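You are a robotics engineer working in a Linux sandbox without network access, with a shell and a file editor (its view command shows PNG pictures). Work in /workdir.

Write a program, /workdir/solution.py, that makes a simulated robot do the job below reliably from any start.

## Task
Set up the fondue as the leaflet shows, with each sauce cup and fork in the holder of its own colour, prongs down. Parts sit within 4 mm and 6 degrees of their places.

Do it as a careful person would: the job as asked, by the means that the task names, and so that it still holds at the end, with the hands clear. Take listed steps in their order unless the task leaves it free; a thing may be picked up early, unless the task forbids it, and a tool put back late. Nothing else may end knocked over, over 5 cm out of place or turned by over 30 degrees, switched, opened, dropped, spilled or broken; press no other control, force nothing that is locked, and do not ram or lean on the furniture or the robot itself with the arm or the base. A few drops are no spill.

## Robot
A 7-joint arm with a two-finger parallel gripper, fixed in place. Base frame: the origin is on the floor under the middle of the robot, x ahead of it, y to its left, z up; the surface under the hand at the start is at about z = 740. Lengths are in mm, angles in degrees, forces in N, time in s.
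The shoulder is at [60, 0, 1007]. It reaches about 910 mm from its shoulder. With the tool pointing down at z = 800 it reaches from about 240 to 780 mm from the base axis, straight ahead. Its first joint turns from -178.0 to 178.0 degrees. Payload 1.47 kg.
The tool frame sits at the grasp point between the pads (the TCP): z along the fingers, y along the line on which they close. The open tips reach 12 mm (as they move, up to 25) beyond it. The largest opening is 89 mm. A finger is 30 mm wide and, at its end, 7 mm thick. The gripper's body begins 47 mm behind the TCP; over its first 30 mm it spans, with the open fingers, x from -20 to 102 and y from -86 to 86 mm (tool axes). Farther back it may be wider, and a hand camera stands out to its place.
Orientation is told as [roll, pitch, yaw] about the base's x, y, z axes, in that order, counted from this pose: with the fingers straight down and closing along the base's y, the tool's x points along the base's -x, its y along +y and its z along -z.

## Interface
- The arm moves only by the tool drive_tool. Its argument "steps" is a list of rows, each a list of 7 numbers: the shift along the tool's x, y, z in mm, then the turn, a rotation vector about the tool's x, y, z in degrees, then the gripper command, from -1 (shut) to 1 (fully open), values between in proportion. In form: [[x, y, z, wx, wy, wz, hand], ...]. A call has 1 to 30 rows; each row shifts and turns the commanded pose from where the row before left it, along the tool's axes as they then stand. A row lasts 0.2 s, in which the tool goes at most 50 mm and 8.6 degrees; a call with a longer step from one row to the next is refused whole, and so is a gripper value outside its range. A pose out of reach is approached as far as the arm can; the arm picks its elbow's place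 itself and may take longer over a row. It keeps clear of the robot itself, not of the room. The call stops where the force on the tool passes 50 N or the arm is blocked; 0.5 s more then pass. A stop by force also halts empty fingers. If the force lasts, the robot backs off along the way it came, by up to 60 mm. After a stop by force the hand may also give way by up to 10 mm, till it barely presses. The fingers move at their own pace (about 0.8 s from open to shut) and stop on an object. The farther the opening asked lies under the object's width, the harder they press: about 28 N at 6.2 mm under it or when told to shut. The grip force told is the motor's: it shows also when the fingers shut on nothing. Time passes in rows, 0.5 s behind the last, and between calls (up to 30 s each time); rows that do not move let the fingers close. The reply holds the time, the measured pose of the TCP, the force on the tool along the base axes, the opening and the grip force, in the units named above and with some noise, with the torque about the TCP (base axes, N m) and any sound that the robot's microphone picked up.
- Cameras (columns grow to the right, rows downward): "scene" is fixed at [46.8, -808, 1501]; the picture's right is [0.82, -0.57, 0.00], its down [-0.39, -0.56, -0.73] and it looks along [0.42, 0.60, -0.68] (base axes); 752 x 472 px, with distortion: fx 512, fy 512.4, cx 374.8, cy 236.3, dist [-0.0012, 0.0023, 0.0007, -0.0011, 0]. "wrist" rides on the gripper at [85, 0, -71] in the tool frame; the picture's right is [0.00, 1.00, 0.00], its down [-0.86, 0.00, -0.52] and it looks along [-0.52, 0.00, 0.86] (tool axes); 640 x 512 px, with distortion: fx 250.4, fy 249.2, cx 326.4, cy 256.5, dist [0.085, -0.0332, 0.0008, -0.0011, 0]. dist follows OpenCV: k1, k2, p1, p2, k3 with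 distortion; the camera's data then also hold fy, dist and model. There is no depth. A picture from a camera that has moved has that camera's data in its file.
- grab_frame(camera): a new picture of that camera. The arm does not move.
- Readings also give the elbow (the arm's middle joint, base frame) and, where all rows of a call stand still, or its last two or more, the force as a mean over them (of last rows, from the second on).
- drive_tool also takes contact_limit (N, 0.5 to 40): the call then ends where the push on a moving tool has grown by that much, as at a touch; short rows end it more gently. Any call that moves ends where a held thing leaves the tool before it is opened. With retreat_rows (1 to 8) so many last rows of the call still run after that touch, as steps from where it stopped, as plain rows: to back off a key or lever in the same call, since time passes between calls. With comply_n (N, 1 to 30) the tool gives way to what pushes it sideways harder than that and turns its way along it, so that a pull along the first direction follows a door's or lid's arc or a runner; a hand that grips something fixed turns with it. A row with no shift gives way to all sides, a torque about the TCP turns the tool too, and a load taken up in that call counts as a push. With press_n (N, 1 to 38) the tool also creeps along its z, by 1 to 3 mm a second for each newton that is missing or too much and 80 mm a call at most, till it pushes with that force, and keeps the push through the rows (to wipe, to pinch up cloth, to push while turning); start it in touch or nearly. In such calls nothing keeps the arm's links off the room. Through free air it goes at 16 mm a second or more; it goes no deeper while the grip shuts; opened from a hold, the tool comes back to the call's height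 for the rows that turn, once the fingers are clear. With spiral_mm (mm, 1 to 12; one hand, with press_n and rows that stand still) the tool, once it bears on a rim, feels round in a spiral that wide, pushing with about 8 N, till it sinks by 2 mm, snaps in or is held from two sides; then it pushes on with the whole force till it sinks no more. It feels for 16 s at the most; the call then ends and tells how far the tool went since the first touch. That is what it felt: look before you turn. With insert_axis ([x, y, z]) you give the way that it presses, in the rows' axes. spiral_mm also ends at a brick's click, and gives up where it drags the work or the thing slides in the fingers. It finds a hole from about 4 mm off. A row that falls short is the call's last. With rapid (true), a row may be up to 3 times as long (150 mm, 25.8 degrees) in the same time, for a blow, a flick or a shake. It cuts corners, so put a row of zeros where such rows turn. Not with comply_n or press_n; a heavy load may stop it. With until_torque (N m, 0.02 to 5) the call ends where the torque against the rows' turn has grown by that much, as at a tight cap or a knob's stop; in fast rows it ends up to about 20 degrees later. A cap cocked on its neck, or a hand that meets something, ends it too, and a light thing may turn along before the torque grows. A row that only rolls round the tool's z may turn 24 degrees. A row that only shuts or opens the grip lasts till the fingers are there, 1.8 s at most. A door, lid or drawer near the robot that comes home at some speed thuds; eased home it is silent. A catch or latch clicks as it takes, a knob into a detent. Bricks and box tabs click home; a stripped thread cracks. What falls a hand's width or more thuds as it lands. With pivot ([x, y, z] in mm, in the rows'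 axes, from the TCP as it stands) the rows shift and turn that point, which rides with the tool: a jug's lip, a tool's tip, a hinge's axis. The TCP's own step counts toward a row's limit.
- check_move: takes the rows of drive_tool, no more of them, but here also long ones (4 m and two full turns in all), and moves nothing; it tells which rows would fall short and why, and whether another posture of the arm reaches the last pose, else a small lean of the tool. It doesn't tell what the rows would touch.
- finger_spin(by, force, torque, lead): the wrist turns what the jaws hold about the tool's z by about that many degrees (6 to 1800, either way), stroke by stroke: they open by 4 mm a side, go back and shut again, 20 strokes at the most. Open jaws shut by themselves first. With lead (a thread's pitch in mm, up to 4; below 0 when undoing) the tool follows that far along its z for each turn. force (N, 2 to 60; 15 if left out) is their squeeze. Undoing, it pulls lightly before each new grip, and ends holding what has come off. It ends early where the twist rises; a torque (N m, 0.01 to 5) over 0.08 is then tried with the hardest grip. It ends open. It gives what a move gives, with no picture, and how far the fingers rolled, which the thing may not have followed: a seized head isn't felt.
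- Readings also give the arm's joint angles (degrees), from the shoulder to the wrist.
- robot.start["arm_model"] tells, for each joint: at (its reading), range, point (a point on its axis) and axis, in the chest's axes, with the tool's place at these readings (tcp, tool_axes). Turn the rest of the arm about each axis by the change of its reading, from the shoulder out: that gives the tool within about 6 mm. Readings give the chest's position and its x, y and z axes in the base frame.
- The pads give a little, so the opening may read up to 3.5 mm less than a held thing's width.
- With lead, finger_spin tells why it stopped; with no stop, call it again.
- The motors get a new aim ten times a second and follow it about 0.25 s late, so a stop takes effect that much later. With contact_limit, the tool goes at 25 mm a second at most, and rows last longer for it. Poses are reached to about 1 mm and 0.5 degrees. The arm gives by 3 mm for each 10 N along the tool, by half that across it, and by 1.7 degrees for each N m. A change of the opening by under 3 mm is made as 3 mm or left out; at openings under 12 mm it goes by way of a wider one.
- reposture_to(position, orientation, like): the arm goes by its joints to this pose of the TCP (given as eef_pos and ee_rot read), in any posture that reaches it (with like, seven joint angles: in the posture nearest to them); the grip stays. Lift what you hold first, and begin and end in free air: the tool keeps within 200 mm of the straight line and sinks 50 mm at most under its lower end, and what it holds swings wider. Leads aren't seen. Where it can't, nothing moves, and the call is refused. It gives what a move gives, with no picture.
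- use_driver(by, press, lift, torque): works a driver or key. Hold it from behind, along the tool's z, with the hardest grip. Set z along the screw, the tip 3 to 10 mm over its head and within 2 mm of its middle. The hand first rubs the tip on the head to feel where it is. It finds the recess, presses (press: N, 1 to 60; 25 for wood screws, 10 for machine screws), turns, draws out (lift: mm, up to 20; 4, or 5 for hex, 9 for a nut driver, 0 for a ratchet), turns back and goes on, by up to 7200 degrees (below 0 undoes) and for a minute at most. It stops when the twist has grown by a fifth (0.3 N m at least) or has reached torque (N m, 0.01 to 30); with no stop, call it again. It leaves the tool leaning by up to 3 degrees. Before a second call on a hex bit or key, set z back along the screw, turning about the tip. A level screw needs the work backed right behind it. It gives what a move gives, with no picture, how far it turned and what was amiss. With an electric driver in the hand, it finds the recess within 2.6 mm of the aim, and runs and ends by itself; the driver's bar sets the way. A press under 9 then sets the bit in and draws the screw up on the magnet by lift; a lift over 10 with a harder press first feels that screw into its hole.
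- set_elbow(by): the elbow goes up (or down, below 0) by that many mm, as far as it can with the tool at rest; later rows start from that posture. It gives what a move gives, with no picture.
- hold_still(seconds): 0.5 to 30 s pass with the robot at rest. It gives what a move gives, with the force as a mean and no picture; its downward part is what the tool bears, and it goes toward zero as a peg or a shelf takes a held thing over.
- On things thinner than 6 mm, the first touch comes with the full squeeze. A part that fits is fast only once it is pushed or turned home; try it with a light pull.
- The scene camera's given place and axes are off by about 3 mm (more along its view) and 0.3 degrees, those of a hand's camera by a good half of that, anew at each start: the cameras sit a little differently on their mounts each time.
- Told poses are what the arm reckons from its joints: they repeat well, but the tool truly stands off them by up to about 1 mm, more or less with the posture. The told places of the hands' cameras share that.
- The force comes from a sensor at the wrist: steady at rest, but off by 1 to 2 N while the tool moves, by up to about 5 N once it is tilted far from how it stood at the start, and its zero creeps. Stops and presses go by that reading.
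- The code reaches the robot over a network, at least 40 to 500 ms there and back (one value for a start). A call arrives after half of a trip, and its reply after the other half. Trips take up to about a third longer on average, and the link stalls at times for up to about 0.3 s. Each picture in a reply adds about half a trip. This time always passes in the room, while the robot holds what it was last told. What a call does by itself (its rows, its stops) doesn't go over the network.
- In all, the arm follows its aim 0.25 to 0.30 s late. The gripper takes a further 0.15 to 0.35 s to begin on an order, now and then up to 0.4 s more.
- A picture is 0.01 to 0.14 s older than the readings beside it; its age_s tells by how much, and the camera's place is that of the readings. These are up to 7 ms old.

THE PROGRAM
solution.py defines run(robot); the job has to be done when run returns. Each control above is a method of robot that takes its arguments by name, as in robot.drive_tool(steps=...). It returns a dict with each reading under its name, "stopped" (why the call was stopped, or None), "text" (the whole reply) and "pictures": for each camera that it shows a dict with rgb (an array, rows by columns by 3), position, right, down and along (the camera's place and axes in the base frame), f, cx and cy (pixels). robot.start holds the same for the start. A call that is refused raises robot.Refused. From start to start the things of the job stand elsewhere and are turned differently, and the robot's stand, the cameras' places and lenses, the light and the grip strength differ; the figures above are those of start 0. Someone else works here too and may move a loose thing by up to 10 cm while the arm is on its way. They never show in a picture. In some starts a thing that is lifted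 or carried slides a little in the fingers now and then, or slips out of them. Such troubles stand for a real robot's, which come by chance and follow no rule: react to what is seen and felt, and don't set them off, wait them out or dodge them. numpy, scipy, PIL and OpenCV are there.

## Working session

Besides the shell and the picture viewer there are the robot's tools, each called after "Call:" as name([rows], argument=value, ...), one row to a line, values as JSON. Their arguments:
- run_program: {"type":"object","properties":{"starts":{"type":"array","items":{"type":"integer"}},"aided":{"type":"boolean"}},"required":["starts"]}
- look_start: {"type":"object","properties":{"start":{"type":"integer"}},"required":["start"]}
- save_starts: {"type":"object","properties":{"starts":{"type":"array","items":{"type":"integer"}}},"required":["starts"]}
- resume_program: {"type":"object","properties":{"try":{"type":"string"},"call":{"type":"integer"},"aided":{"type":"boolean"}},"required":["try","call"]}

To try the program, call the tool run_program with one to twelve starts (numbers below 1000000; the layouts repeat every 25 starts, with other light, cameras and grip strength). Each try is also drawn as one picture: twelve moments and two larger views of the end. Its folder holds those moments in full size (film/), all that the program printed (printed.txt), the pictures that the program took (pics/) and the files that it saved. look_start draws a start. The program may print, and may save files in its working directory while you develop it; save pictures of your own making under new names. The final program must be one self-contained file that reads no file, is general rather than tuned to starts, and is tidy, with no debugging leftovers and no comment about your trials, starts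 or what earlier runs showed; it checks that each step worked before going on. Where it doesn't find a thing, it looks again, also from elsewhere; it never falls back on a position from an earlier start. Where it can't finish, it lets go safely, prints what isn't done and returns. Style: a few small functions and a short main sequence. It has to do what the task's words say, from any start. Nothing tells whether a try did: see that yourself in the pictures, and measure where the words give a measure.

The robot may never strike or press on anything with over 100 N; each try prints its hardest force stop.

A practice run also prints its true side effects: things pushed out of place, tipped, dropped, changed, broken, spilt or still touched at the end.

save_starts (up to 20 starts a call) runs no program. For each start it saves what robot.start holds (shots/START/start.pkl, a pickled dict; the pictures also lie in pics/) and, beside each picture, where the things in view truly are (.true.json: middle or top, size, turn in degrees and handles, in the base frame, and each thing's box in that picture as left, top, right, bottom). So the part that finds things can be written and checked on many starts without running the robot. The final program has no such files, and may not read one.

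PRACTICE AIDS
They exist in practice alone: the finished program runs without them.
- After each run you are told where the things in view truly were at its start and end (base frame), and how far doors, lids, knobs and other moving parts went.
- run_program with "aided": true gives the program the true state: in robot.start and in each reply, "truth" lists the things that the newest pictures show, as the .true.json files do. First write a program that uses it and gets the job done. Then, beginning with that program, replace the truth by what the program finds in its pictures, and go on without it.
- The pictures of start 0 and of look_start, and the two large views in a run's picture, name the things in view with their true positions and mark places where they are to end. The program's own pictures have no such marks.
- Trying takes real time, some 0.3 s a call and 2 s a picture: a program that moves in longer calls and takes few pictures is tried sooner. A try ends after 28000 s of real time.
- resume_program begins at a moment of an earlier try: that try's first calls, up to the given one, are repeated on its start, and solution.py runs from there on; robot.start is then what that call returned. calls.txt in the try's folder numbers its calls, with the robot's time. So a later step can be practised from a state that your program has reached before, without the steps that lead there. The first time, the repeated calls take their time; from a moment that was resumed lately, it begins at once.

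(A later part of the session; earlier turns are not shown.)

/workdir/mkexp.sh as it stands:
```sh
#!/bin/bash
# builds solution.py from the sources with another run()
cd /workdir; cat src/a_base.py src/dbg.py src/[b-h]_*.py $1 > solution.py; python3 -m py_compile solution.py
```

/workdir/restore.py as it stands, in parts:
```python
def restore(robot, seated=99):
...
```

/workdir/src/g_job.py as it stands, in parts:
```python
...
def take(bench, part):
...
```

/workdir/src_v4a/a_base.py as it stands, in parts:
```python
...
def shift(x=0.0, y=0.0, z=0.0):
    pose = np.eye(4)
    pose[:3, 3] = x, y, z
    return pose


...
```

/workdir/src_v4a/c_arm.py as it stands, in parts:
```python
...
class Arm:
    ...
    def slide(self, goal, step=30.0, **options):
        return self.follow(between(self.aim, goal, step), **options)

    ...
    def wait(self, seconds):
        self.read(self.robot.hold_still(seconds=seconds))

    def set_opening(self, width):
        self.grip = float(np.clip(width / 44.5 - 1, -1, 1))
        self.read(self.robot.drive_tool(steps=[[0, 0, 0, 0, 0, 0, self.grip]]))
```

```bash
cd /workdir && grep -E "^PART|centre|confirm spl|refit (spl|slab)|stand|TROUBLE|spot|read" runs/053_start450/log.txt | awk '/NOTE centre/{c++} c<3' | sed "s/('blu.*//" | cut -c1-150 | awk '/plan|centre/{k=7} !/read/ || k-->0' | tail -42; grep -E "NOTE centre|confirm spl" runs/053_start450/log.txt | cut -c1-100 | tail -8
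```

```text
   read 776.0 [ 506.9  -44.5 1000. ] [-0.6, 0.6, 0.0] 73.2 [  0.  -5.  -6. 118.  -1.  68.  -2.]  
  stand 776.0 ('fon', 502.0, -45.0, 0) ('spl', 502.0, -45.0, 0) 
  refit splash guard 0.32 moved [-4.  -0.4 -0.1] [0.3 0.1 0.1] err [ 1.2 -0.1  0.3] tilt 0.3/0
  confirm splash guard [-4.2 -0.2  0.6] 0.32 TRUE [-5.4  0.1  0.3] tilt 0 yaw -75
PART splash guard
   read 777.2 [ 506.9  -44.5 1000.2] [-0.5, 0.5, 0.1] 73.2 [  0.  -5.  -6. 117.  -1.  68.  -2.]  
   read 780.9 [467.3 -21.7 999. ] [0.0, 0.8, 0.1] 73.2 [  7. -17. -15. 130.  11.  62. -78.]  
  stand 780.9 ('fon', 502.0, -45.0, 0) ('spl', 502.0, -45.0, 0) 
   read 784.8 [478.5 -42.4 999.6] [-0.6, 0.8, 0.3] 73.2 [ -9. -23.   3. 140.   2.  46.  -2.]  
  stand 784.8 ('fon', 502.0, -45.0, 0) ('spl', 502.0, -45.0, 0) 
  stand 788.8 ('fon', 502.0, -45.0, 0) ('spl', 502.0, -45.0, 0) 
  refit slab 0.13 moved [-0.4  0.1  0. ] [0. 0. 0.] err [ 1.  -0.1  0. ] tilt 0.0/0
  stand 797.9 ('fon', 502.0, -45.0, 0) ('spl', 502.0, -45.0, 0) 
  stand 801.9 ('fon', 502.0, -45.0, 0) ('spl', 502.0, -45.0, 0) 
  stand 805.8 ('fon', 502.0, -45.0, 0) ('spl', 502.0, -45.0, 0) 
  spot splash guard 3 170 [0.05, 0.04, 0.08, 0.06, 0.09, 0.05, 0.09, 0.51, 0.58] err [ 1.1 -0.5 -0.6] tilt 0.6/0
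  stand 814.0 ('fon', 502.0, -45.0, 0) ('spl', 502.0, -45.0, 0) 
  stand 817.9 ('fon', 502.0, -45.0, 0) ('spl', 502.0, -45.0, 0) 
  refit splash guard 0.38 moved [0.3 0.3 0.6] [ 0. -0. -0.] err [ 1.4 -0.2 -0.1] tilt 0.6/0
NOTE centre [4.  0.2]
   read 824.2 [503.3 -45.2 971.4] [-0.7, 1.2, 0.3] 54.0 [-10.  -4.   5. 121.  -0.  63.  12.] stopped in row 3: the force on the tool changed by as muc
   read 825.8 [506.9 -44.9 971.4] [-1.4, 1.0, 0.3] 54.0 [-10.  -4.   5. 120.  -0.  64.  12.]  
   read 827.1 [506.9 -44.8 971.4] [-1.0, 1.1, -0.1] 72.8 [-10.  -4.   5. 120.  -0.  64.  12.]  
   read 828.4 [507.2 -44.9 999.8] [-0.7, 1.1, -0.3] 72.8 [-10.  -5.   4. 117.  -0.  68.  12.]  
  stand 828.4 ('fon', 502.0, -45.0, 0) ('spl', 502.0, -45.0, 0) 
  refit splash guard 0.36 moved [-3.5  0.1  0.1] [ 0.4 -0.  -0.2] err [ 1.4  0.  -0.2] tilt 0.4/0
  confirm splash guard [-4.1 -0.   0.1] 0.4 TRUE [-5.4  0.1  0.3] tilt 0 yaw -75
PART splash guard
   read 829.6 [507.3 -44.9 999.8] [-0.7, 1.1, -0.3] 72.8 [-10.  -5.   4. 117.  -0.  68.  12.]  
   read 833.8 [468.1 -21.5 998. ] [-0.5, 1.1, -0.2] 72.8 [  0. -16. -10. 130.  13.  62. -80.]  
  stand 833.8 ('fon', 502.0, -45.0, 0) ('spl', 502.0, -45.0, 0) 
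   read 837.7 [478.3 -42.1 999.2] [-0.8, 1.3, 0.0] 72.8 [-15. -24.   8. 140.   5.  45.  -4.]  
  stand 837.7 ('fon', 502.0, -45.0, 0) ('spl', 502.0, -45.0, 0) 
  stand 841.7 ('fon', 502.0, -45.0, 0) ('spl', 502.0, -45.0, 0) 
  refit slab 0.13 moved [-0.3  0.1  0. ] [0. 0. 0.] err [ 1.1 -0.   0. ] tilt 0.0/0
  stand 852.3 ('fon', 502.0, -45.0, 0) ('spl', 502.0, -45.0, 0) 
  stand 856.2 ('fon', 502.0, -45.0, 0) ('spl', 502.0, -45.0, 0) 
  stand 860.2 ('fon', 502.0, -45.0, 0) ('spl', 502.0, -45.0, 0) 
  spot splash guard 3 170 [0.05, 0.05, 0.07, 0.04, 0.09, 0.03, 0.16, 0.53, 0.59] err [ 1.1 -0.2 -0.7] tilt 0.6/0
  stand 868.3 ('fon', 502.0, -45.0, 0) ('spl', 502.0, -45.0, 0) 
  stand 872.2 ('fon', 502.0, -45.0, 0) ('spl', 502.0, -45.0, 0) 
  refit splash guard 0.26 moved [0.  0.3 0.6] [ 0. -0. -0.] err [ 1.1  0.  -0. ] tilt 0.6/0
NOTE centre [ 4.1 -0.2]
  confirm splash guard [-3.5 -0.4  0.3] 0.32 TRUE [-4.4  0.1  0.3] tilt 0 yaw -75
NOTE centre [ 3.8 -0. ]
  confirm splash guard [-4.1 -0.   0.2] 0.31 TRUE [-4.4  0.1  0.3] tilt 0 yaw -75
NOTE centre [4.2 0.4]
  confirm splash guard [-4.2 -0.6  0.3] 0.1 TRUE [-4.4  0.1  0.3] tilt 0 yaw -75
NOTE centre [4.4 0.2]
  confirm splash guard [-4.6  0.  -0.1] 0.32 TRUE [-4.4  0.1  0.3] tilt 0 yaw -75
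```

```bash
cd /workdir && cat restore.py > exp_a.py && cat >> exp_a.py <<'EOF'

def show(robot, tag):
    r = robot.hold_still(seconds=0.6); T = robot.grab_frame(camera="scene")["truth"]
    print(tag, r["eef_pos"], r["ft_force"], [(t["name"][:6], *t["centre"], t["tilt"]) for t in T if any(k in t["name"] for k in ("leg", "pot", "guard"))])

def run(robot):
    bench = restore(robot); arm = bench.arm; arm.grip = arm.opening / 44.5 - 1
    guard = bench.parts[12]; guard.pose = shift(-4) @ guard.pose
    show(robot, "before"); take(bench, guard); show(robot, "held")
    for k in range(3):
        arm.slide(shift(3) @ arm.aim, 1); show(robot, "moved")
    arm.wait(8); show(robot, "waited")
    arm.set_opening(72); show(robot, "open"); arm.wait(10); show(robot, "later"); arm.wait(30); show(robot, "later")
EOF
./mkexp.sh exp_a.py
```

```text
(no output)
```

Call:
resume_program(try="051_start450", call=347, aided=true)

```text
start 450: the program ran to its end; ended at 782 s after 32 calls; force stops 0; side effects: none; picture: runs/054_start450/film.png
truly, at the start (base frame, mm): soapstone fondue slab middle [506.0, -45.0, 784.0], turned -91.0 degrees; burner cup middle [651.0, 153.0, 749.0], turned 85.0 degrees; fuel tin middle [689.0, 240.0, 756.0], turned -118.0 degrees; burner crown middle [605.0, 240.0, 748.0], turned 52.0 degrees; iron leg middle [671.0, -278.0, 798.0], turned -91.0 degrees; iron leg middle [671.0, -328.0, 798.0], turned -91.0 degrees; iron leg middle [670.0, -378.0, 798.0], turned -91.0 degrees; pot ring middle [315.0, 415.0, 748.0], turned 12.0 degrees; fondue pot middle [414.0, 222.0, 777.0], turned 9.0 degrees; splash guard middle [633.0, 452.0, 756.0], turned -34.0 degrees; green sauce cup middle [366.0, -238.0, 758.0], turned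 -87.0 degrees; red sauce cup middle [336.0, -362.0, 758.0], turned 55.0 degrees; blue sauce cup middle [487.0, -566.0, 758.0], turned 166.0 degrees; yellow sauce cup middle [382.0, -539.0, 758.0], turned 25.0 degrees; blue fondue fork middle [447.0, -367.0, 762.0], turned 1.0 degrees; yellow fondue fork middle [489.0, -366.0, 762.0], turned 1.0 degrees
truly, at the end (base frame, mm): soapstone fondue slab middle [506.0, -45.0, 784.0], turned -91.0 degrees; burner cup middle [507.0, -44.0, 767.0], turned 39.0 degrees; burner crown middle [507.0, -45.0, 789.0], turned 28.0 degrees; iron leg middle [471.0, -100.0, 811.0], turned -87.0 degrees; iron leg middle [474.0, 13.0, 811.0], turned -38.0 degrees; iron leg middle [570.0, -46.0, 811.0], turned -18.0 degrees; pot ring middle [500.0, -35.0, 858.0], turned 29.0 degrees; fondue pot middle [507.0, -46.0, 897.0], turned -92.0 degrees; splash guard middle [507.0, -46.0, 945.0], turned -76.0 degrees; green sauce cup middle [584.0, -125.0, 776.0], turned -37.0 degrees; red sauce cup middle [431.0, 36.0, 776.0], turned 94.0 degrees; blue sauce cup middle [587.0, 32.0, 776.0], turned -159.0 degrees; yellow sauce cup middle [427.0, -121.0, 776.0], turned 65.0 degrees; blue fondue fork middle [627.0, -16.0, 868.0], turned -79.0 degrees; yellow fondue fork middle [480.0, -167.0, 868.0], turned 74.0 degrees; red fondue fork middle [487.0, 80.0, 868.0], turned -46.0 degrees
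before [627.6, -95.9, 1012.1] [1.5, 1.0, -0.1] [('iron l', 471.0, -100.0, 811.0, 2), ('iron l', 473.0, 12.0, 811.0, 3), ('iron l', 570.0, -46.0, 811.0, 2), ('pot ri', 499.0, -35.0, 858.0, 0), ('fondue', 502.0, -45.0, 897.0, 0), ('splash', 503.0, -45.0, 945.0, 0)]
held [503.5, -45.5, 971.9] [-0.4, 0.5, 0.1] [('iron l', 471.0, -100.0, 811.0, 2), ('iron l', 473.0, 12.0, 811.0, 3), ('iron l', 570.0, -46.0, 811.0, 3), ('pot ri', 499.0, -36.0, 858.0, 0), ('fondue', 502.0, -45.0, 897.0, 0), ('splash', 502.0, -45.0, 945.0, 0)]
moved [506.9, -45.8, 971.8] [-0.8, 0.7, 0.1] [('iron l', 473.0, -100.0, 810.0, 0), ('iron l', 475.0, 12.0, 811.0, 1), ('iron l', 572.0, -46.0, 811.0, 1), ('pot ri', 502.0, -36.0, 858.0, 0), ('fondue', 505.0, -45.0, 897.0, 0), ('splash', 506.0, -45.0, 945.0, 0)]
moved [509.4, -45.9, 972.2] [-2.0, 0.7, 0.2] [('iron l', 473.0, -100.0, 810.0, 0), ('iron l', 476.0, 12.0, 810.0, 0), ('iron l', 572.0, -46.0, 810.0, 1), ('pot ri', 504.0, -36.0, 858.0, 0), ('fondue', 508.0, -45.0, 897.0, 0), ('splash', 508.0, -46.0, 945.0, 0)]
moved [511.8, -46.2, 972.3] [-2.0, 0.3, -0.1] [('iron l', 473.0, -100.0, 811.0, 0), ('iron l', 476.0, 13.0, 811.0, 0), ('iron l', 572.0, -46.0, 810.0, 1), ('pot ri', 504.0, -35.0, 858.0, 0), ('fondue', 510.0, -46.0, 897.0, 0), ('splash', 511.0, -46.0, 945.0, 0)]
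waited [511.9, -46.1, 972.2] [-1.5, 0.7, -0.1] [('iron l', 473.0, -100.0, 811.0, 1), ('iron l', 476.0, 13.0, 811.0, 0), ('iron l', 572.0, -46.0, 811.0, 1), ('pot ri', 504.0, -35.0, 858.0, 0), ('fondue', 510.0, -46.0, 897.0, 0), ('splash', 511.0, -46.0, 945.0, 0)]
open [512.6, -46.7, 972.2] [-0.4, 0.8, -0.1] [('iron l', 471.0, -100.0, 811.0, 2), ('iron l', 474.0, 13.0, 811.0, 2), ('iron l', 570.0, -46.0, 811.0, 2), ('pot ri', 500.0, -35.0, 858.0, 0), ('fondue', 507.0, -46.0, 897.0, 0), ('splash', 507.0, -46.0, 945.0, 0)]
later [512.6, -46.7, 972.2] [-0.4, 0.7, 0.0] [('iron l', 471.0, -100.0, 811.0, 2), ('iron l', 474.0, 13.0, 811.0, 2), ('iron l', 570.0, -46.0, 811.0, 2), ('pot ri', 500.0, -35.0, 858.0, 0), ('fondue', 507.0, -46.0, 897.0, 0), ('splash', 507.0, -46.0, 945.0, 0)]
later [512.6, -46.7, 972.2] [-0.7, 0.7, 0.1] [('iron l', 471.0, -100.0, 811.0, 2), ('iron l', 474.0, 13.0, 811.0, 2), ('iron l', 570.0, -46.0, 811.0, 2), ('pot ri', 500.0, -35.0, 858.0, 0), ('fondue', 507.0, -46.0, 897.0, 0), ('splash', 507.0, -46.0, 945.0, 0)]
```

```bash
cd /workdir && ls && wc -l src/*.py && cat build.sh && cat mkexp.sh && cat exp_end.txt
```

```text
__pycache__
bal.py
body.py
body_survey.py
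build.sh
cage.py
cal.py
cal2.py
cal3.py
col.py
crops.py
dev.py
drift.py
drops.py
dv.py
ed.py
ends.py
exp_a.py
exp_bal.py
exp_cage.py
exp_common.py
exp_drop.py
exp_elbow.py
exp_end.txt
exp_fork.py
exp_press.py
exp_right.py
exp_shallow.py
exp_topple.py
exp_wall.py
fd.py
feel.py
feels.py
geo.py
inh.py
inh2.py
j6.py
kin.py
l.py
lib0.py
m0.npy
m1.py
m2.py
meas.py
mkexp.sh
mkrestore.py
mont.py
off.py
pics
pics.py
restore.py
runs
shots
solution.py
src
src_v1
src_v2a
src_v2b
src_v3a
src_v3b
src_v4a
stand.py
start0
story.sh
summ.py
sways.py
t1.py
t10.py
t11.py
t12.out
t12.py
t13.py
t14.py
t15.py
t16.py
t17.py
t18.py
t19.py
t2.py
t20.py
t21.py
t22.py
t23.py
t24.py
t25.py
t26.py
t27.py
t28.pkl
t28.py
t29.py
t3.py
t30.py
t4.py
t5.py
t6.py
t7.py
t8.py
t9.py
v
   81 src/a_base.py
  181 src/b_shapes.py
  120 src/c_arm.py
  295 src/d_vision.py
   58 src/dbg.py
  129 src/e_bench.py
  188 src/f_plan.py
  452 src/g_job.py
 1504 total
#!/bin/bash
# dev build: with debug; "final" strips it
cd /workdir
if [ "$1" = final ]; then cat src/[a-h]_*.py | grep -v '# DBG' | sed 's/#FINAL //' > solution.py; else cat src/a_base.py src/dbg.py src/[b-h]_*.py > solution.py; fi
python3 -m py_compile solution.py && wc -l solution.py
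#!/bin/bash
# builds solution.py from the sources with another run()
cd /workdir; cat src/a_base.py src/dbg.py src/[b-h]_*.py $1 > solution.py; python3 -m py_compile solution.py

def run(robot):
    bench = restore(robot); bench.arm.grip = bench.arm.opening / 44.5 - 1
    for p in bench.parts: p.tried = (np.eye(4),)
    inspect(bench)
    for _ in range(5):
        if missing(bench):
            for part in missing(bench):
                install(bench, part)
            inspect(bench)
    FINISH(bench)
```

```bash
cd /workdir && cat src/g_job.py
```

```text
# ---------------------------------------------------------------- finding things

PLAIN, SURE, LIKELY = 0.33, 0.24, 0.08  # scores of a sighting
MOUNT = np.array([1.5, 1.5, 2.5, 0.2, 0.2, 0.2])  # how far the camera may sit off its told place
# Camera stations: place in the slab's frame, heading and tilt of the hand.
OVER_SLAB = [(10, 70, 270, 270, 15), (70, 0, 270, 180, 15), (10, -70, 270, 90, 15)]
OVER_TABLE = [(40, 200, 370, 110, 15), (80, 330, 370, 200, 15), (20, -260, 370, 250, 15), (70, -350, 370, 170, 15)]
OVER_RIM = [(0, 480, 400, 250, 10), (180, 280, 400, 190, 30), (-40, 100, 420, 100, 10), (-40, -100, 420, 260, 10),
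            (180, -280, 400, 170, 30), (0, -480, 400, 110, 10)]


def look_from(bench, frame, x, y, z, heading, tilt):
    """A view from a station given in a frame, or from as near to it as the arm gets."""
    tool = frame @ shift(x, y, z) @ turn(z=heading) @ turn(y=tilt) @ DOWN @ shift(*-bench.optics.place[:3, 3])
    inward = np.sign(500 - np.hypot(*tool[:2, 3])) * np.array(polar(1, bearing(tool[:3, 3])))
    tools = (shift(*inward * distance) @ tool for distance in range(0, 400, 25))
    with suppress(Trouble):
        travel(bench, *islice((tool for tool in tools if bench.arm.chain.posture(tool) is not None), 5))
    return bench.look()


def look_around(bench, point, height=290):
    """Views of a point from the robot's side and from both flanks."""
    frame = shift(*point[:2], min(point[2], TABLE + 120) + height) @ turn(z=bearing(point))
    return [look_from(bench, frame, *station) for station in ((-20, 80, 0, 250, 15), (30, 0, 0, 180, 18), (-20, -80, 0, 110, 15))]


def supported(bench, thing, pose):
    """Whether the thing at this pose neither sinks into the table or the slab nor floats."""
    points = put(pose, thing.shape.bulk)
    x, y, z = put(inv(bench.slab.pose), points).T
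    height = (z - SLAB_TOP * (np.hypot(x, y) < 138)).min()
    return height > -4 and (height < 4 or KDTree(bench.obstacles(without=thing)).query(points)[0].min() < 9)


def locate(bench, thing, views, middle, reach, fallen=False):
    """The best pose and its score for the thing as it is laid out, or also as it may have fallen."""
    shape, rests = thing.shape, [shift(z=TABLE) @ (np.eye(4) if thing.rest is None else thing.rest)]
    taken = np.array([[0, 0, 0], *(other.middle() for other in bench.known(without=thing))])
    DUMP(bench, thing, views, middle, reach) if fallen else 0  # DBG
    for view in views:
        view.hide(bench.bulk(without=thing), -6)
    rests += [shift(z=TABLE + height) @ rest for rest in shape.rests() for height in (0, SLAB_TOP) if fallen]
    found = [(1.15, *best_of(shape, views, search_level(shape, views, rest, middle, reach), FLAT, taken)) for rest in rests]
    if fallen:
        found += [(1, *best_of(shape, views, search_fallen(shape, views, middle, reach), FREE, taken))]
        found += [(1.15, *settle(shape, views, thing.pose, FREE / 3))] if thing.pose is not None else []
        found = [(favour * (1 if supported(bench, thing, pose) else 0.6), pose, score) for favour, pose, score in found]
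    pose, score = max(((pose, favour * score) for favour, pose, score in found), key=last)
    log("  spot", thing.name, len(views), reach, [round(float(f[0] * f[2]), 2) for f in found], ERR(thing, pose))  # DBG
    DRAW(views[-1], thing, pose)  # DBG
    return pose @ turn(z=bearing(pose[2, :2])) if thing.period == 15 and lean(pose) > 5 else pose, score


def spot(bench, thing, views, middle, reach):
    """Searches the views for the thing as it is laid out; tells whether it was found."""
    pose, score = locate(bench, thing, views, middle, reach)
    if score > SURE:
        thing.pose, thing.berth = pose, None if thing.mount is None else put(pose, thing.mount)
    return score > SURE


def find(bench, part):
    """Looks for the part around where it was, then all over the table. A doubtful sighting gets a closer look."""
    bench.arm.set_opening(89)
    middle = bench.slab.middle() if part.pose is None else part.middle()
    views, found = look_around(bench, middle), []
    for stations, reach in (([], 170), (OVER_TABLE, 800), (OVER_RIM, 800)):
        views += [look_from(bench, bench.slab.pose, *station) for station in stations]
        pose, score = locate(bench, part, views, middle, reach, fallen=True)
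        if stations or score < PLAIN:
            near = put(pose, part.shape.middle())
            pose, score = locate(bench, part, look_around(bench, near, 250), near, 80, fallen=True)
        found.append((pose, score, score / (1 + (gap(pose, shift(*middle)) / 450) ** 2)))
        if score > SURE:
            break
    pose, score, _ = max(found, key=last)
    if score < 2 * LIKELY:
        raise Trouble(f"the {part.name} is nowhere to be seen")
    part.pose = pose


def find_slab(bench):
    """Finds the slab; gives the views used."""
    scene = bench.robot.start["pictures"]["scene"]
    middle = np.array(scene["position"]) + np.array(scene["along"]) * (TABLE - scene["position"][2]) / scene["along"][2]
    views = []
    for aside in (0, 25, -25):
        views.append(look_from(bench, shift(z=TABLE) @ turn(z=bearing(middle) + aside), 560, 0, 400, 180, 18))
        if spot(bench, bench.slab, views, middle, 500):
            return views
    raise Trouble("the slab is nowhere to be seen")


def balance_colours(bench, views):
    """Takes the camera's colour cast from the grey stone of the slab."""
    bare = put(bench.slab.pose, np.r_[circle(SLAB_TOP, 88, count=60), circle(SLAB_TOP, 46, count=30)])
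    stone = np.median(np.vstack([view.image[view.cells(view.pixels(bare)[0])] for view in views]), 0)
    bench.optics.balance = stone.mean() / stone


def calibrate(bench, views):
    """Fits the slab's pose together with the camera's true place on the hand, from several first guesses of that."""
    slab, optics, found = bench.slab, bench.optics, []
    for optics.error in motions(RANDOM.normal(0, np.linspace(0, 1.5, 24)[:, None] * MOUNT)):
        pose, agreement = fit(slab.shape, views, slab.pose, (*FLAT, *MOUNT), reaches=(8, 6, 4, 3, 2))
        found.append((pose, optics.error, agreement))
    pose, optics.error, _ = max(found, key=last)
    slab.pose = fit(slab.shape, views, pose, (*FLAT, *MOUNT), reaches=(2, 2, 1.5))[0]


def survey(bench):
    """Finds everything on the table, and how the camera truly sits on the hand."""
    slab, (leaflet, bowl) = bench.slab, bench.others
    unwind(bench)
    views = find_slab(bench)
    balance_colours(bench, views[-1:])
    views += [look_from(bench, slab.pose, *station) for station in OVER_TABLE]
    if not spot(bench, leaflet, views, slab.pose[:3, 3], 600):
        views += [look_from(bench, slab.pose, *station) for station in OVER_RIM]
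        spot(bench, leaflet, views, slab.pose[:3, 3], 600)
    close = [views[0]] + [look_from(bench, slab.pose, *station) for station in OVER_SLAB]
    views += close[1:]
    close[0].free = close[0].hand
    calibrate(bench, close)
    log("SLAB", ERR(slab, slab.pose), bench.optics.error[:3, 3], rotvec(bench.optics.error))  # DBG
    balance_colours(bench, close[1:])
    for stations in ([], [], OVER_RIM, []):
        unseen = [part for part in bench.parts if part.pose is None]
        views += [look_from(bench, slab.pose, *station) for station in stations if unseen]
        for thing in sorted(unseen, key=lambda part: -len(part.shape.bulk)) + [bowl] * (bowl.pose is None):
            spot(bench, thing, views, slab.pose[:3, 3], 750)
    legs = [part for part in bench.parts if part.name == "iron leg" and part.pose is not None]
    for leg in legs:
        leg.berth = put(shift(*leg.pose[:3, 3]) @ turn(z=bearing(legs[0].middle() - legs[-1].middle())), leg.mount)
    for part in bench.parts:
        if part.pose is None:
            find(bench, part)


def refit(bench, thing, views, spread, frame=None):
    """The thing's pose near the noted one in the views, or None if it does not show there."""
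    for view in views:
        view.hide(bench.bulk(without=thing))
    pose, score = settle(thing.shape, views, thing.pose, np.array(spread), frame)
    if thing is not bench.held or lean(pose) > 45:
        pose, score = or_double(thing.shape, views, pose, score, 1.15, np.array(spread), frame)
    log("  refit", thing.name, score, "moved", (pose - thing.pose)[:3, 3], rotvec(pose @ inv(thing.pose)), ERR(thing, pose))  # DBG
    DRAW(view, thing, pose)  # DBG
    return pose if score > LIKELY else None


def look_over(bench):
    """Views of the slab. If it has been pushed, its noted pose follows, and so do those of the seated parts."""
    slab, views = bench.slab, look_around(bench, bench.slab.middle())
    pose = refit(bench, slab, views, (10, 10, 0, 0, 0, 3))
    if pose is not None and gap(pose, slab.pose) > 2:
        log("NOTE slab follows", (pose - slab.pose)[:3, 3])  # DBG
        for thing in [*(part for part in bench.parts if part.done), slab]:
            thing.pose = pose @ inv(slab.pose) @ thing.pose
    return views


def look_ahead(bench, part):
    """Looks down on the way between the slab and the part, and notes where loose things have been moved to."""
    middle = 0.75 * part.middle() + 0.25 * bench.slab.middle()
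    view = look_from(bench, shift(*middle[:2], TABLE) @ turn(z=bearing(middle)), 20, 0, 350, 180, 20)
    for thing in [*missing(bench), *bench.others[1:]]:
        if thing.pose is not None and thing.mount is None and gap(thing.pose, bench.slab.pose) > 160:
            view.hide(bench.bulk(without=thing))
            shown = view.shows(*view.pixels(put(thing.pose, thing.shape.coats[0][1]))).mean()
            log("  ahead", thing.name, shown, likeness(thing.shape, [view], thing.pose), ERR(thing, thing.pose))  # DBG
            if shown > 0.5 and likeness(thing.shape, [view], thing.pose) < 0.25:
                spot(bench, thing, [view], thing.middle(), 130)


# ---------------------------------------------------------------- the steps

FEELING = [(0, 0), *((1.7, angle) for angle in (0, 180, 60, 240, 120, 300)),
           *((3.4, angle) for angle in (0, 180, 45, 225, 135, 315, 90, 270)), (5.5, 0), (5.5, 180)]


def shove(bench, part):
    """Pushes a part that leaves no room for the fingers to a freer place."""
    options = sorted(shoves(bench, part), key=first)[:12]
    bench.arm.set_opening(0)
    _, start, end = options[travel(bench, *(option[1] for option in options))]
    log("NOTE shove", start[:3, 3], end[:3, 3])  # DBG
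    if lower(bench.arm, start) < 2:
        bench.arm.slide(end, 5, contact_limit=5)
        part.pose = shift(*(bench.arm.aim - start)[:3, 3]) @ part.pose
    rise_clear(bench)


def approach(bench, part):
    """Brings the open hand over the part, as last seen from there; gives the grip."""
    for _ in range(5):
        grip = choose_grip(bench, part)
        if grip is None:
            shove(bench, part)
            raise Trouble(f"there was no room to grip the {part.name}")
        planned = part.pose
        bench.arm.set_opening(part.width + part.spare)
        travel(bench, planned @ grip)
        pose = refit(bench, part, [bench.look()], (3, 3, 0.7, 0, 0, 3 if part.period > 15 or lean(planned) > 20 else 0))
        if pose is None:
            find(bench, part)
            continue
        part.pose = pose
        if gap(planned @ grip, pose @ grip) < 6:
            return grip
    raise Trouble(f"the {part.name} does not stay in sight")


def lower(arm, tool, beyond=0):
    """Goes level to above the tool pose, then down to it or beyond till a touch; gives the height left above it."""
    arm.slide(shift(z=arm.aim[2, 3] - tool[2, 3]) @ tool)
    arm.slide(shift(z=-beyond) @ tool, 3 if beyond else 5, contact_limit=4 if beyond else 5)
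    return arm.pose[2, 3] - tool[2, 3]


def take(bench, part):
    grip = approach(bench, part)
    if lower(bench.arm, part.pose @ grip) > 3:
        raise Trouble(f"the fingers met something beside the {part.name}")
    bench.arm.set_opening(0)
    bench.held, bench.grip = part, inv(part.pose) @ bench.arm.pose
    check_hold(bench)


def draw_out(bench):
    """Lifts the held part straight up till the fingers would be clear of it had it stayed behind, and sees that it came along."""
    arm = bench.arm
    arm.lift(bench.ground().rise(put(arm.aim, hand_points(arm.opening)), 10) + 6)
    rise_clear(bench)
    check_hold(bench)
    measure(bench, bench.look())


def holding(bench):
    return bench.held is not None and abs(bench.arm.opening - bench.held.width) < 3


def check_hold(bench):
    if not holding(bench):
        raise Trouble(f"the {bench.held.name} is not in the fingers")


def measure(bench, view):
    """Sees how the held part lies in the fingers, in which it may have slid down."""
    part, slides = bench.held, np.array([0, *range(5, 31)])
    poses = np.array([shift(z=-slide) for slide in slides]) @ view.tool @ inv(bench.grip)
    view.hide(bench.bulk(without=part))
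    part.pose = poses[np.argmax(rating(part.shape, [view], poses) - 0.06 * (slides > 0))]
    log("NOTE slid", part.name, (poses[0] - part.pose)[2, 3], ERR(part, part.pose)) if (poses[0] - part.pose)[2, 3] else 0  # DBG
    play = CROSS_PLAY if abs(bench.grip[2, 2]) < 0.6 else part.play
    for _ in range(3):
        before, pose = part.pose, refit(bench, part, [view], play, view.tool @ shift(z=12))
        part.pose = before if pose is None else pose
        if gap(before, part.pose) < 4:
            break
    bench.grip = inv(part.pose) @ view.tool


def slab_drift(bench, view):
    """The small shift with which the slab shows from here."""
    pose = refit(bench, bench.slab, [view], (1.2, 1.2, 0.5, 0, 0, 0.3))
    return np.eye(4) if pose is None else pose @ inv(bench.slab.pose)


def insert(bench, part):
    """Carries the held part to its seat and feels it in."""
    arm, ground = bench.arm, bench.ground(without=part)
    seats = [seat for _, seat in sorted(turns(bench, ground, part, bench.slab.pose @ part.seat, bench.grip), key=first)[:6]]
    if not seats:
        raise Trouble(f"the {part.name} has to be laid down and taken anew")
    seat = seats[travel(bench, *(seat @ bench.grip for seat in seats))]
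    for count, (distance, angle) in enumerate(FEELING):
        check_hold(bench)
        if count % 4 < 2:
            view = bench.look()
            measure(bench, view)
            drift = slab_drift(bench, view)
        tool = drift @ seat @ bench.grip
        height = lower(arm, shift(*polar(distance, angle + bearing(tool[:3, 1]) + 90)) @ tool, part.depth + 4)
        log("  feel", part.name, count, bool(arm.stopped), height)  # DBG
        check_hold(bench)
        if not arm.stopped:
            rise_clear(bench)
        elif height < part.depth + 0.1 * count:
            return
        else:
            arm.lift(7)
    raise Trouble(f"the {part.name} does not go into its seat")


def sway(bench, fork, foot, room):
    """Opens the fingers by the room; gives how far the fork's top then tips along them and towards one of them."""
    bench.arm.set_opening(fork.width + room)
    bench.arm.wait(1.5)
    fork.pose = foot
    pose = refit(bench, fork, [bench.look()], (0.3, 0.3, 0.3, 1.2, 2, 0), foot)
    log("  sway", *((0, 0) if pose is None else put(inv(foot) @ pose, [0, 0, 200])[:2]), room)  # DBG
    return (0, 0) if pose is None else put(inv(foot) @ pose, [0, 0, 200])[:2]


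def balance(bench, fork):
    """Lets the fork go between barely open fingers, and takes and rights it again as long as it tips."""
    arm = bench.arm
    foot = arm.aim @ inv(bench.grip)
    for _ in range(20):
        along, aside = sway(bench, fork, foot, 5.5)
        if abs(along) < 3.5 and abs(aside) < 2.4:
            along, aside = sway(bench, fork, foot, 18)
            if np.hypot(along, aside) < 3.7:
                return
        arm.slide(foot @ turn(y=np.degrees(along / 200)) @ bench.grip, 3)
        arm.set_opening(0)
        check_hold(bench)
        foot = foot @ turn(0.15 * np.sign(aside) * (abs(along) < 3.5), -0.25 * np.sign(along) * (abs(along) > 2))
        arm.slide(foot @ bench.grip, 3)


def release(bench):
    """Opens the fingers and takes the hand up, clear of everything."""
    arm, part = bench.arm, bench.held
    part.pose, bench.held = arm.pose @ inv(bench.grip), None
    arm.set_opening(part.width + max(part.spare - 4, 6))
    rise_clear(bench)


def at_seat(bench, part, play=None):
    """Whether the part's noted pose is in its seat, with its middle off by less than the play."""
    error = inv(bench.slab.pose @ part.seat) @ part.pose
    aside = np.hypot(*put(error, part.shape.middle())[:2])
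    spin = wrap(bearing(error[:3, 0]), 180) * (part.period == 180)
    level = abs(error[2, 3]) < 2.4 + part.depth / 4 and lean(error) < (2.6 if part.tippy else 4.5)
    return level and abs(spin) < 4.5 and aside < (play or part.tolerance)


def confirm(bench, part, views):
    """Notes whether the part shows in its seat."""
    pose = refit(bench, part, views, (2.2, 2.2, 1, 2.2, 2.2, 1) if part.tippy else (1.2, 1.2, 1, 1.5, 1.5, 1))
    part.pose = part.pose if pose is None else pose
    log("  confirm", part.name, (inv(bench.slab.pose @ part.seat) @ part.pose)[:3, 3], lean(part.pose), "TRUE", SEATERR(bench, part))  # DBG
    log("NOTE doubt", part.name) if pose is None or not at_seat(bench, part) else 0  # DBG
    part.done = pose is not None and at_seat(bench, part)


def set_aside(bench):
    """Takes the held part down onto a free piece of the table."""
    part, ground, crowd = bench.held, bench.ground(without=bench.held), bench.obstacles(without=bench.held)[:, :2]
    spots = put(bench.slab.pose, lattice(range(-90, 91, 30), range(-420, 421, 30), [0]))
    spots = sorted(spots, key=lambda at: gap(shift(*at), bench.arm.aim) / 20 - min(np.hypot(*(crowd - at[:2]).T).min(), 150))
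    grip = shift(z=8) @ laid_down(part, bench.grip) @ bench.grip
    places = (place for at in spots for _, place in islice(turns(bench, ground, part, shift(*at), grip, 30), 3))
    tools = [place @ grip for place in islice(places, 18)]
    lower(bench.arm, tools[travel(bench, *tools)], 16)


def let_go(bench):
    """Sets down what is still in the fingers, and takes the hand up."""
    try:
        if holding(bench):
            set_aside(bench)
    except (Trouble, bench.robot.Refused):
        if holding(bench):
            bench.arm.slide(shift(z=TABLE - bench.arm.aim[2, 3]) @ bench.arm.aim, 4, contact_limit=4)
    if bench.held is not None:
        release(bench)
    rise_clear(bench)


def recover(bench, part):
    """Frees the hand and finds out how things stand after a mishap."""
    let_go(bench)
    look_over(bench)
    find(bench, part)
    part.done = at_seat(bench, part)


def centre(bench, part):
    """The stand sways in its sockets: presses lightly on it by the held part, and brings it upright."""
    arm = bench.arm
    aside = (bench.slab.pose @ part.seat - part.pose)[:2, 3]
    log("NOTE centre", aside)  # DBG
    arm.slide(shift(z=-4) @ arm.aim, 1, contact_limit=2)
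    arm.slide(shift(*aside) @ arm.aim, 1)


def transfer(bench, part):
    look_ahead(bench, part)
    take(bench, part)
    if part.name == "splash guard" and at_seat(bench, part, 7):
        centre(bench, part)
    else:
        draw_out(bench)
        insert(bench, part)
    if part.tippy:
        balance(bench, part)
    release(bench)
    confirm(bench, part, [bench.look()])


def install(bench, part):
    """Puts one part into its seat, starting over where something goes wrong."""
    for attempt in range(12):
        log("PART", part.name)  # DBG
        try:
            if attempt or part.tried:
                recover(bench, part)
            if not part.done:
                transfer(bench, part)
        except (Trouble, bench.robot.Refused) as trouble:
            print(f"{part.name}: {trouble}") if "stopped on its way" not in str(trouble) else 0  # DBG
            #FINAL print(f"{part.name}: {trouble}")
            log("TROUBLE", trouble)  # DBG
        if part.done:
            return
    raise Trouble(f"the {part.name} could not be seated")


def inspect(bench):
    """Checks that the parts which nothing covers are still in their seats."""
    log("PART", "inspect")  # DBG
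    views = look_over(bench)
    for part in bench.parts:
        if part.name.endswith(("sauce cup", "guard", "fork")):
            confirm(bench, part, views)


def missing(bench):
    return [part for part in bench.parts if not part.done]


def run(robot):
    bench = Bench(robot)
    try:
        survey(bench)
        for _ in range(6):
            if missing(bench):
                for part in missing(bench):
                    install(bench, part)
                inspect(bench)
    except (Trouble, robot.Refused) as trouble:
        print(f"Stopped: {trouble}")
    let_go(bench)
    bench.arm.lift(80)
    FINISH(bench)  # DBG
    print("Not done: " + ", ".join(part.name for part in missing(bench)) if missing(bench) else "The fondue is set up.")
```

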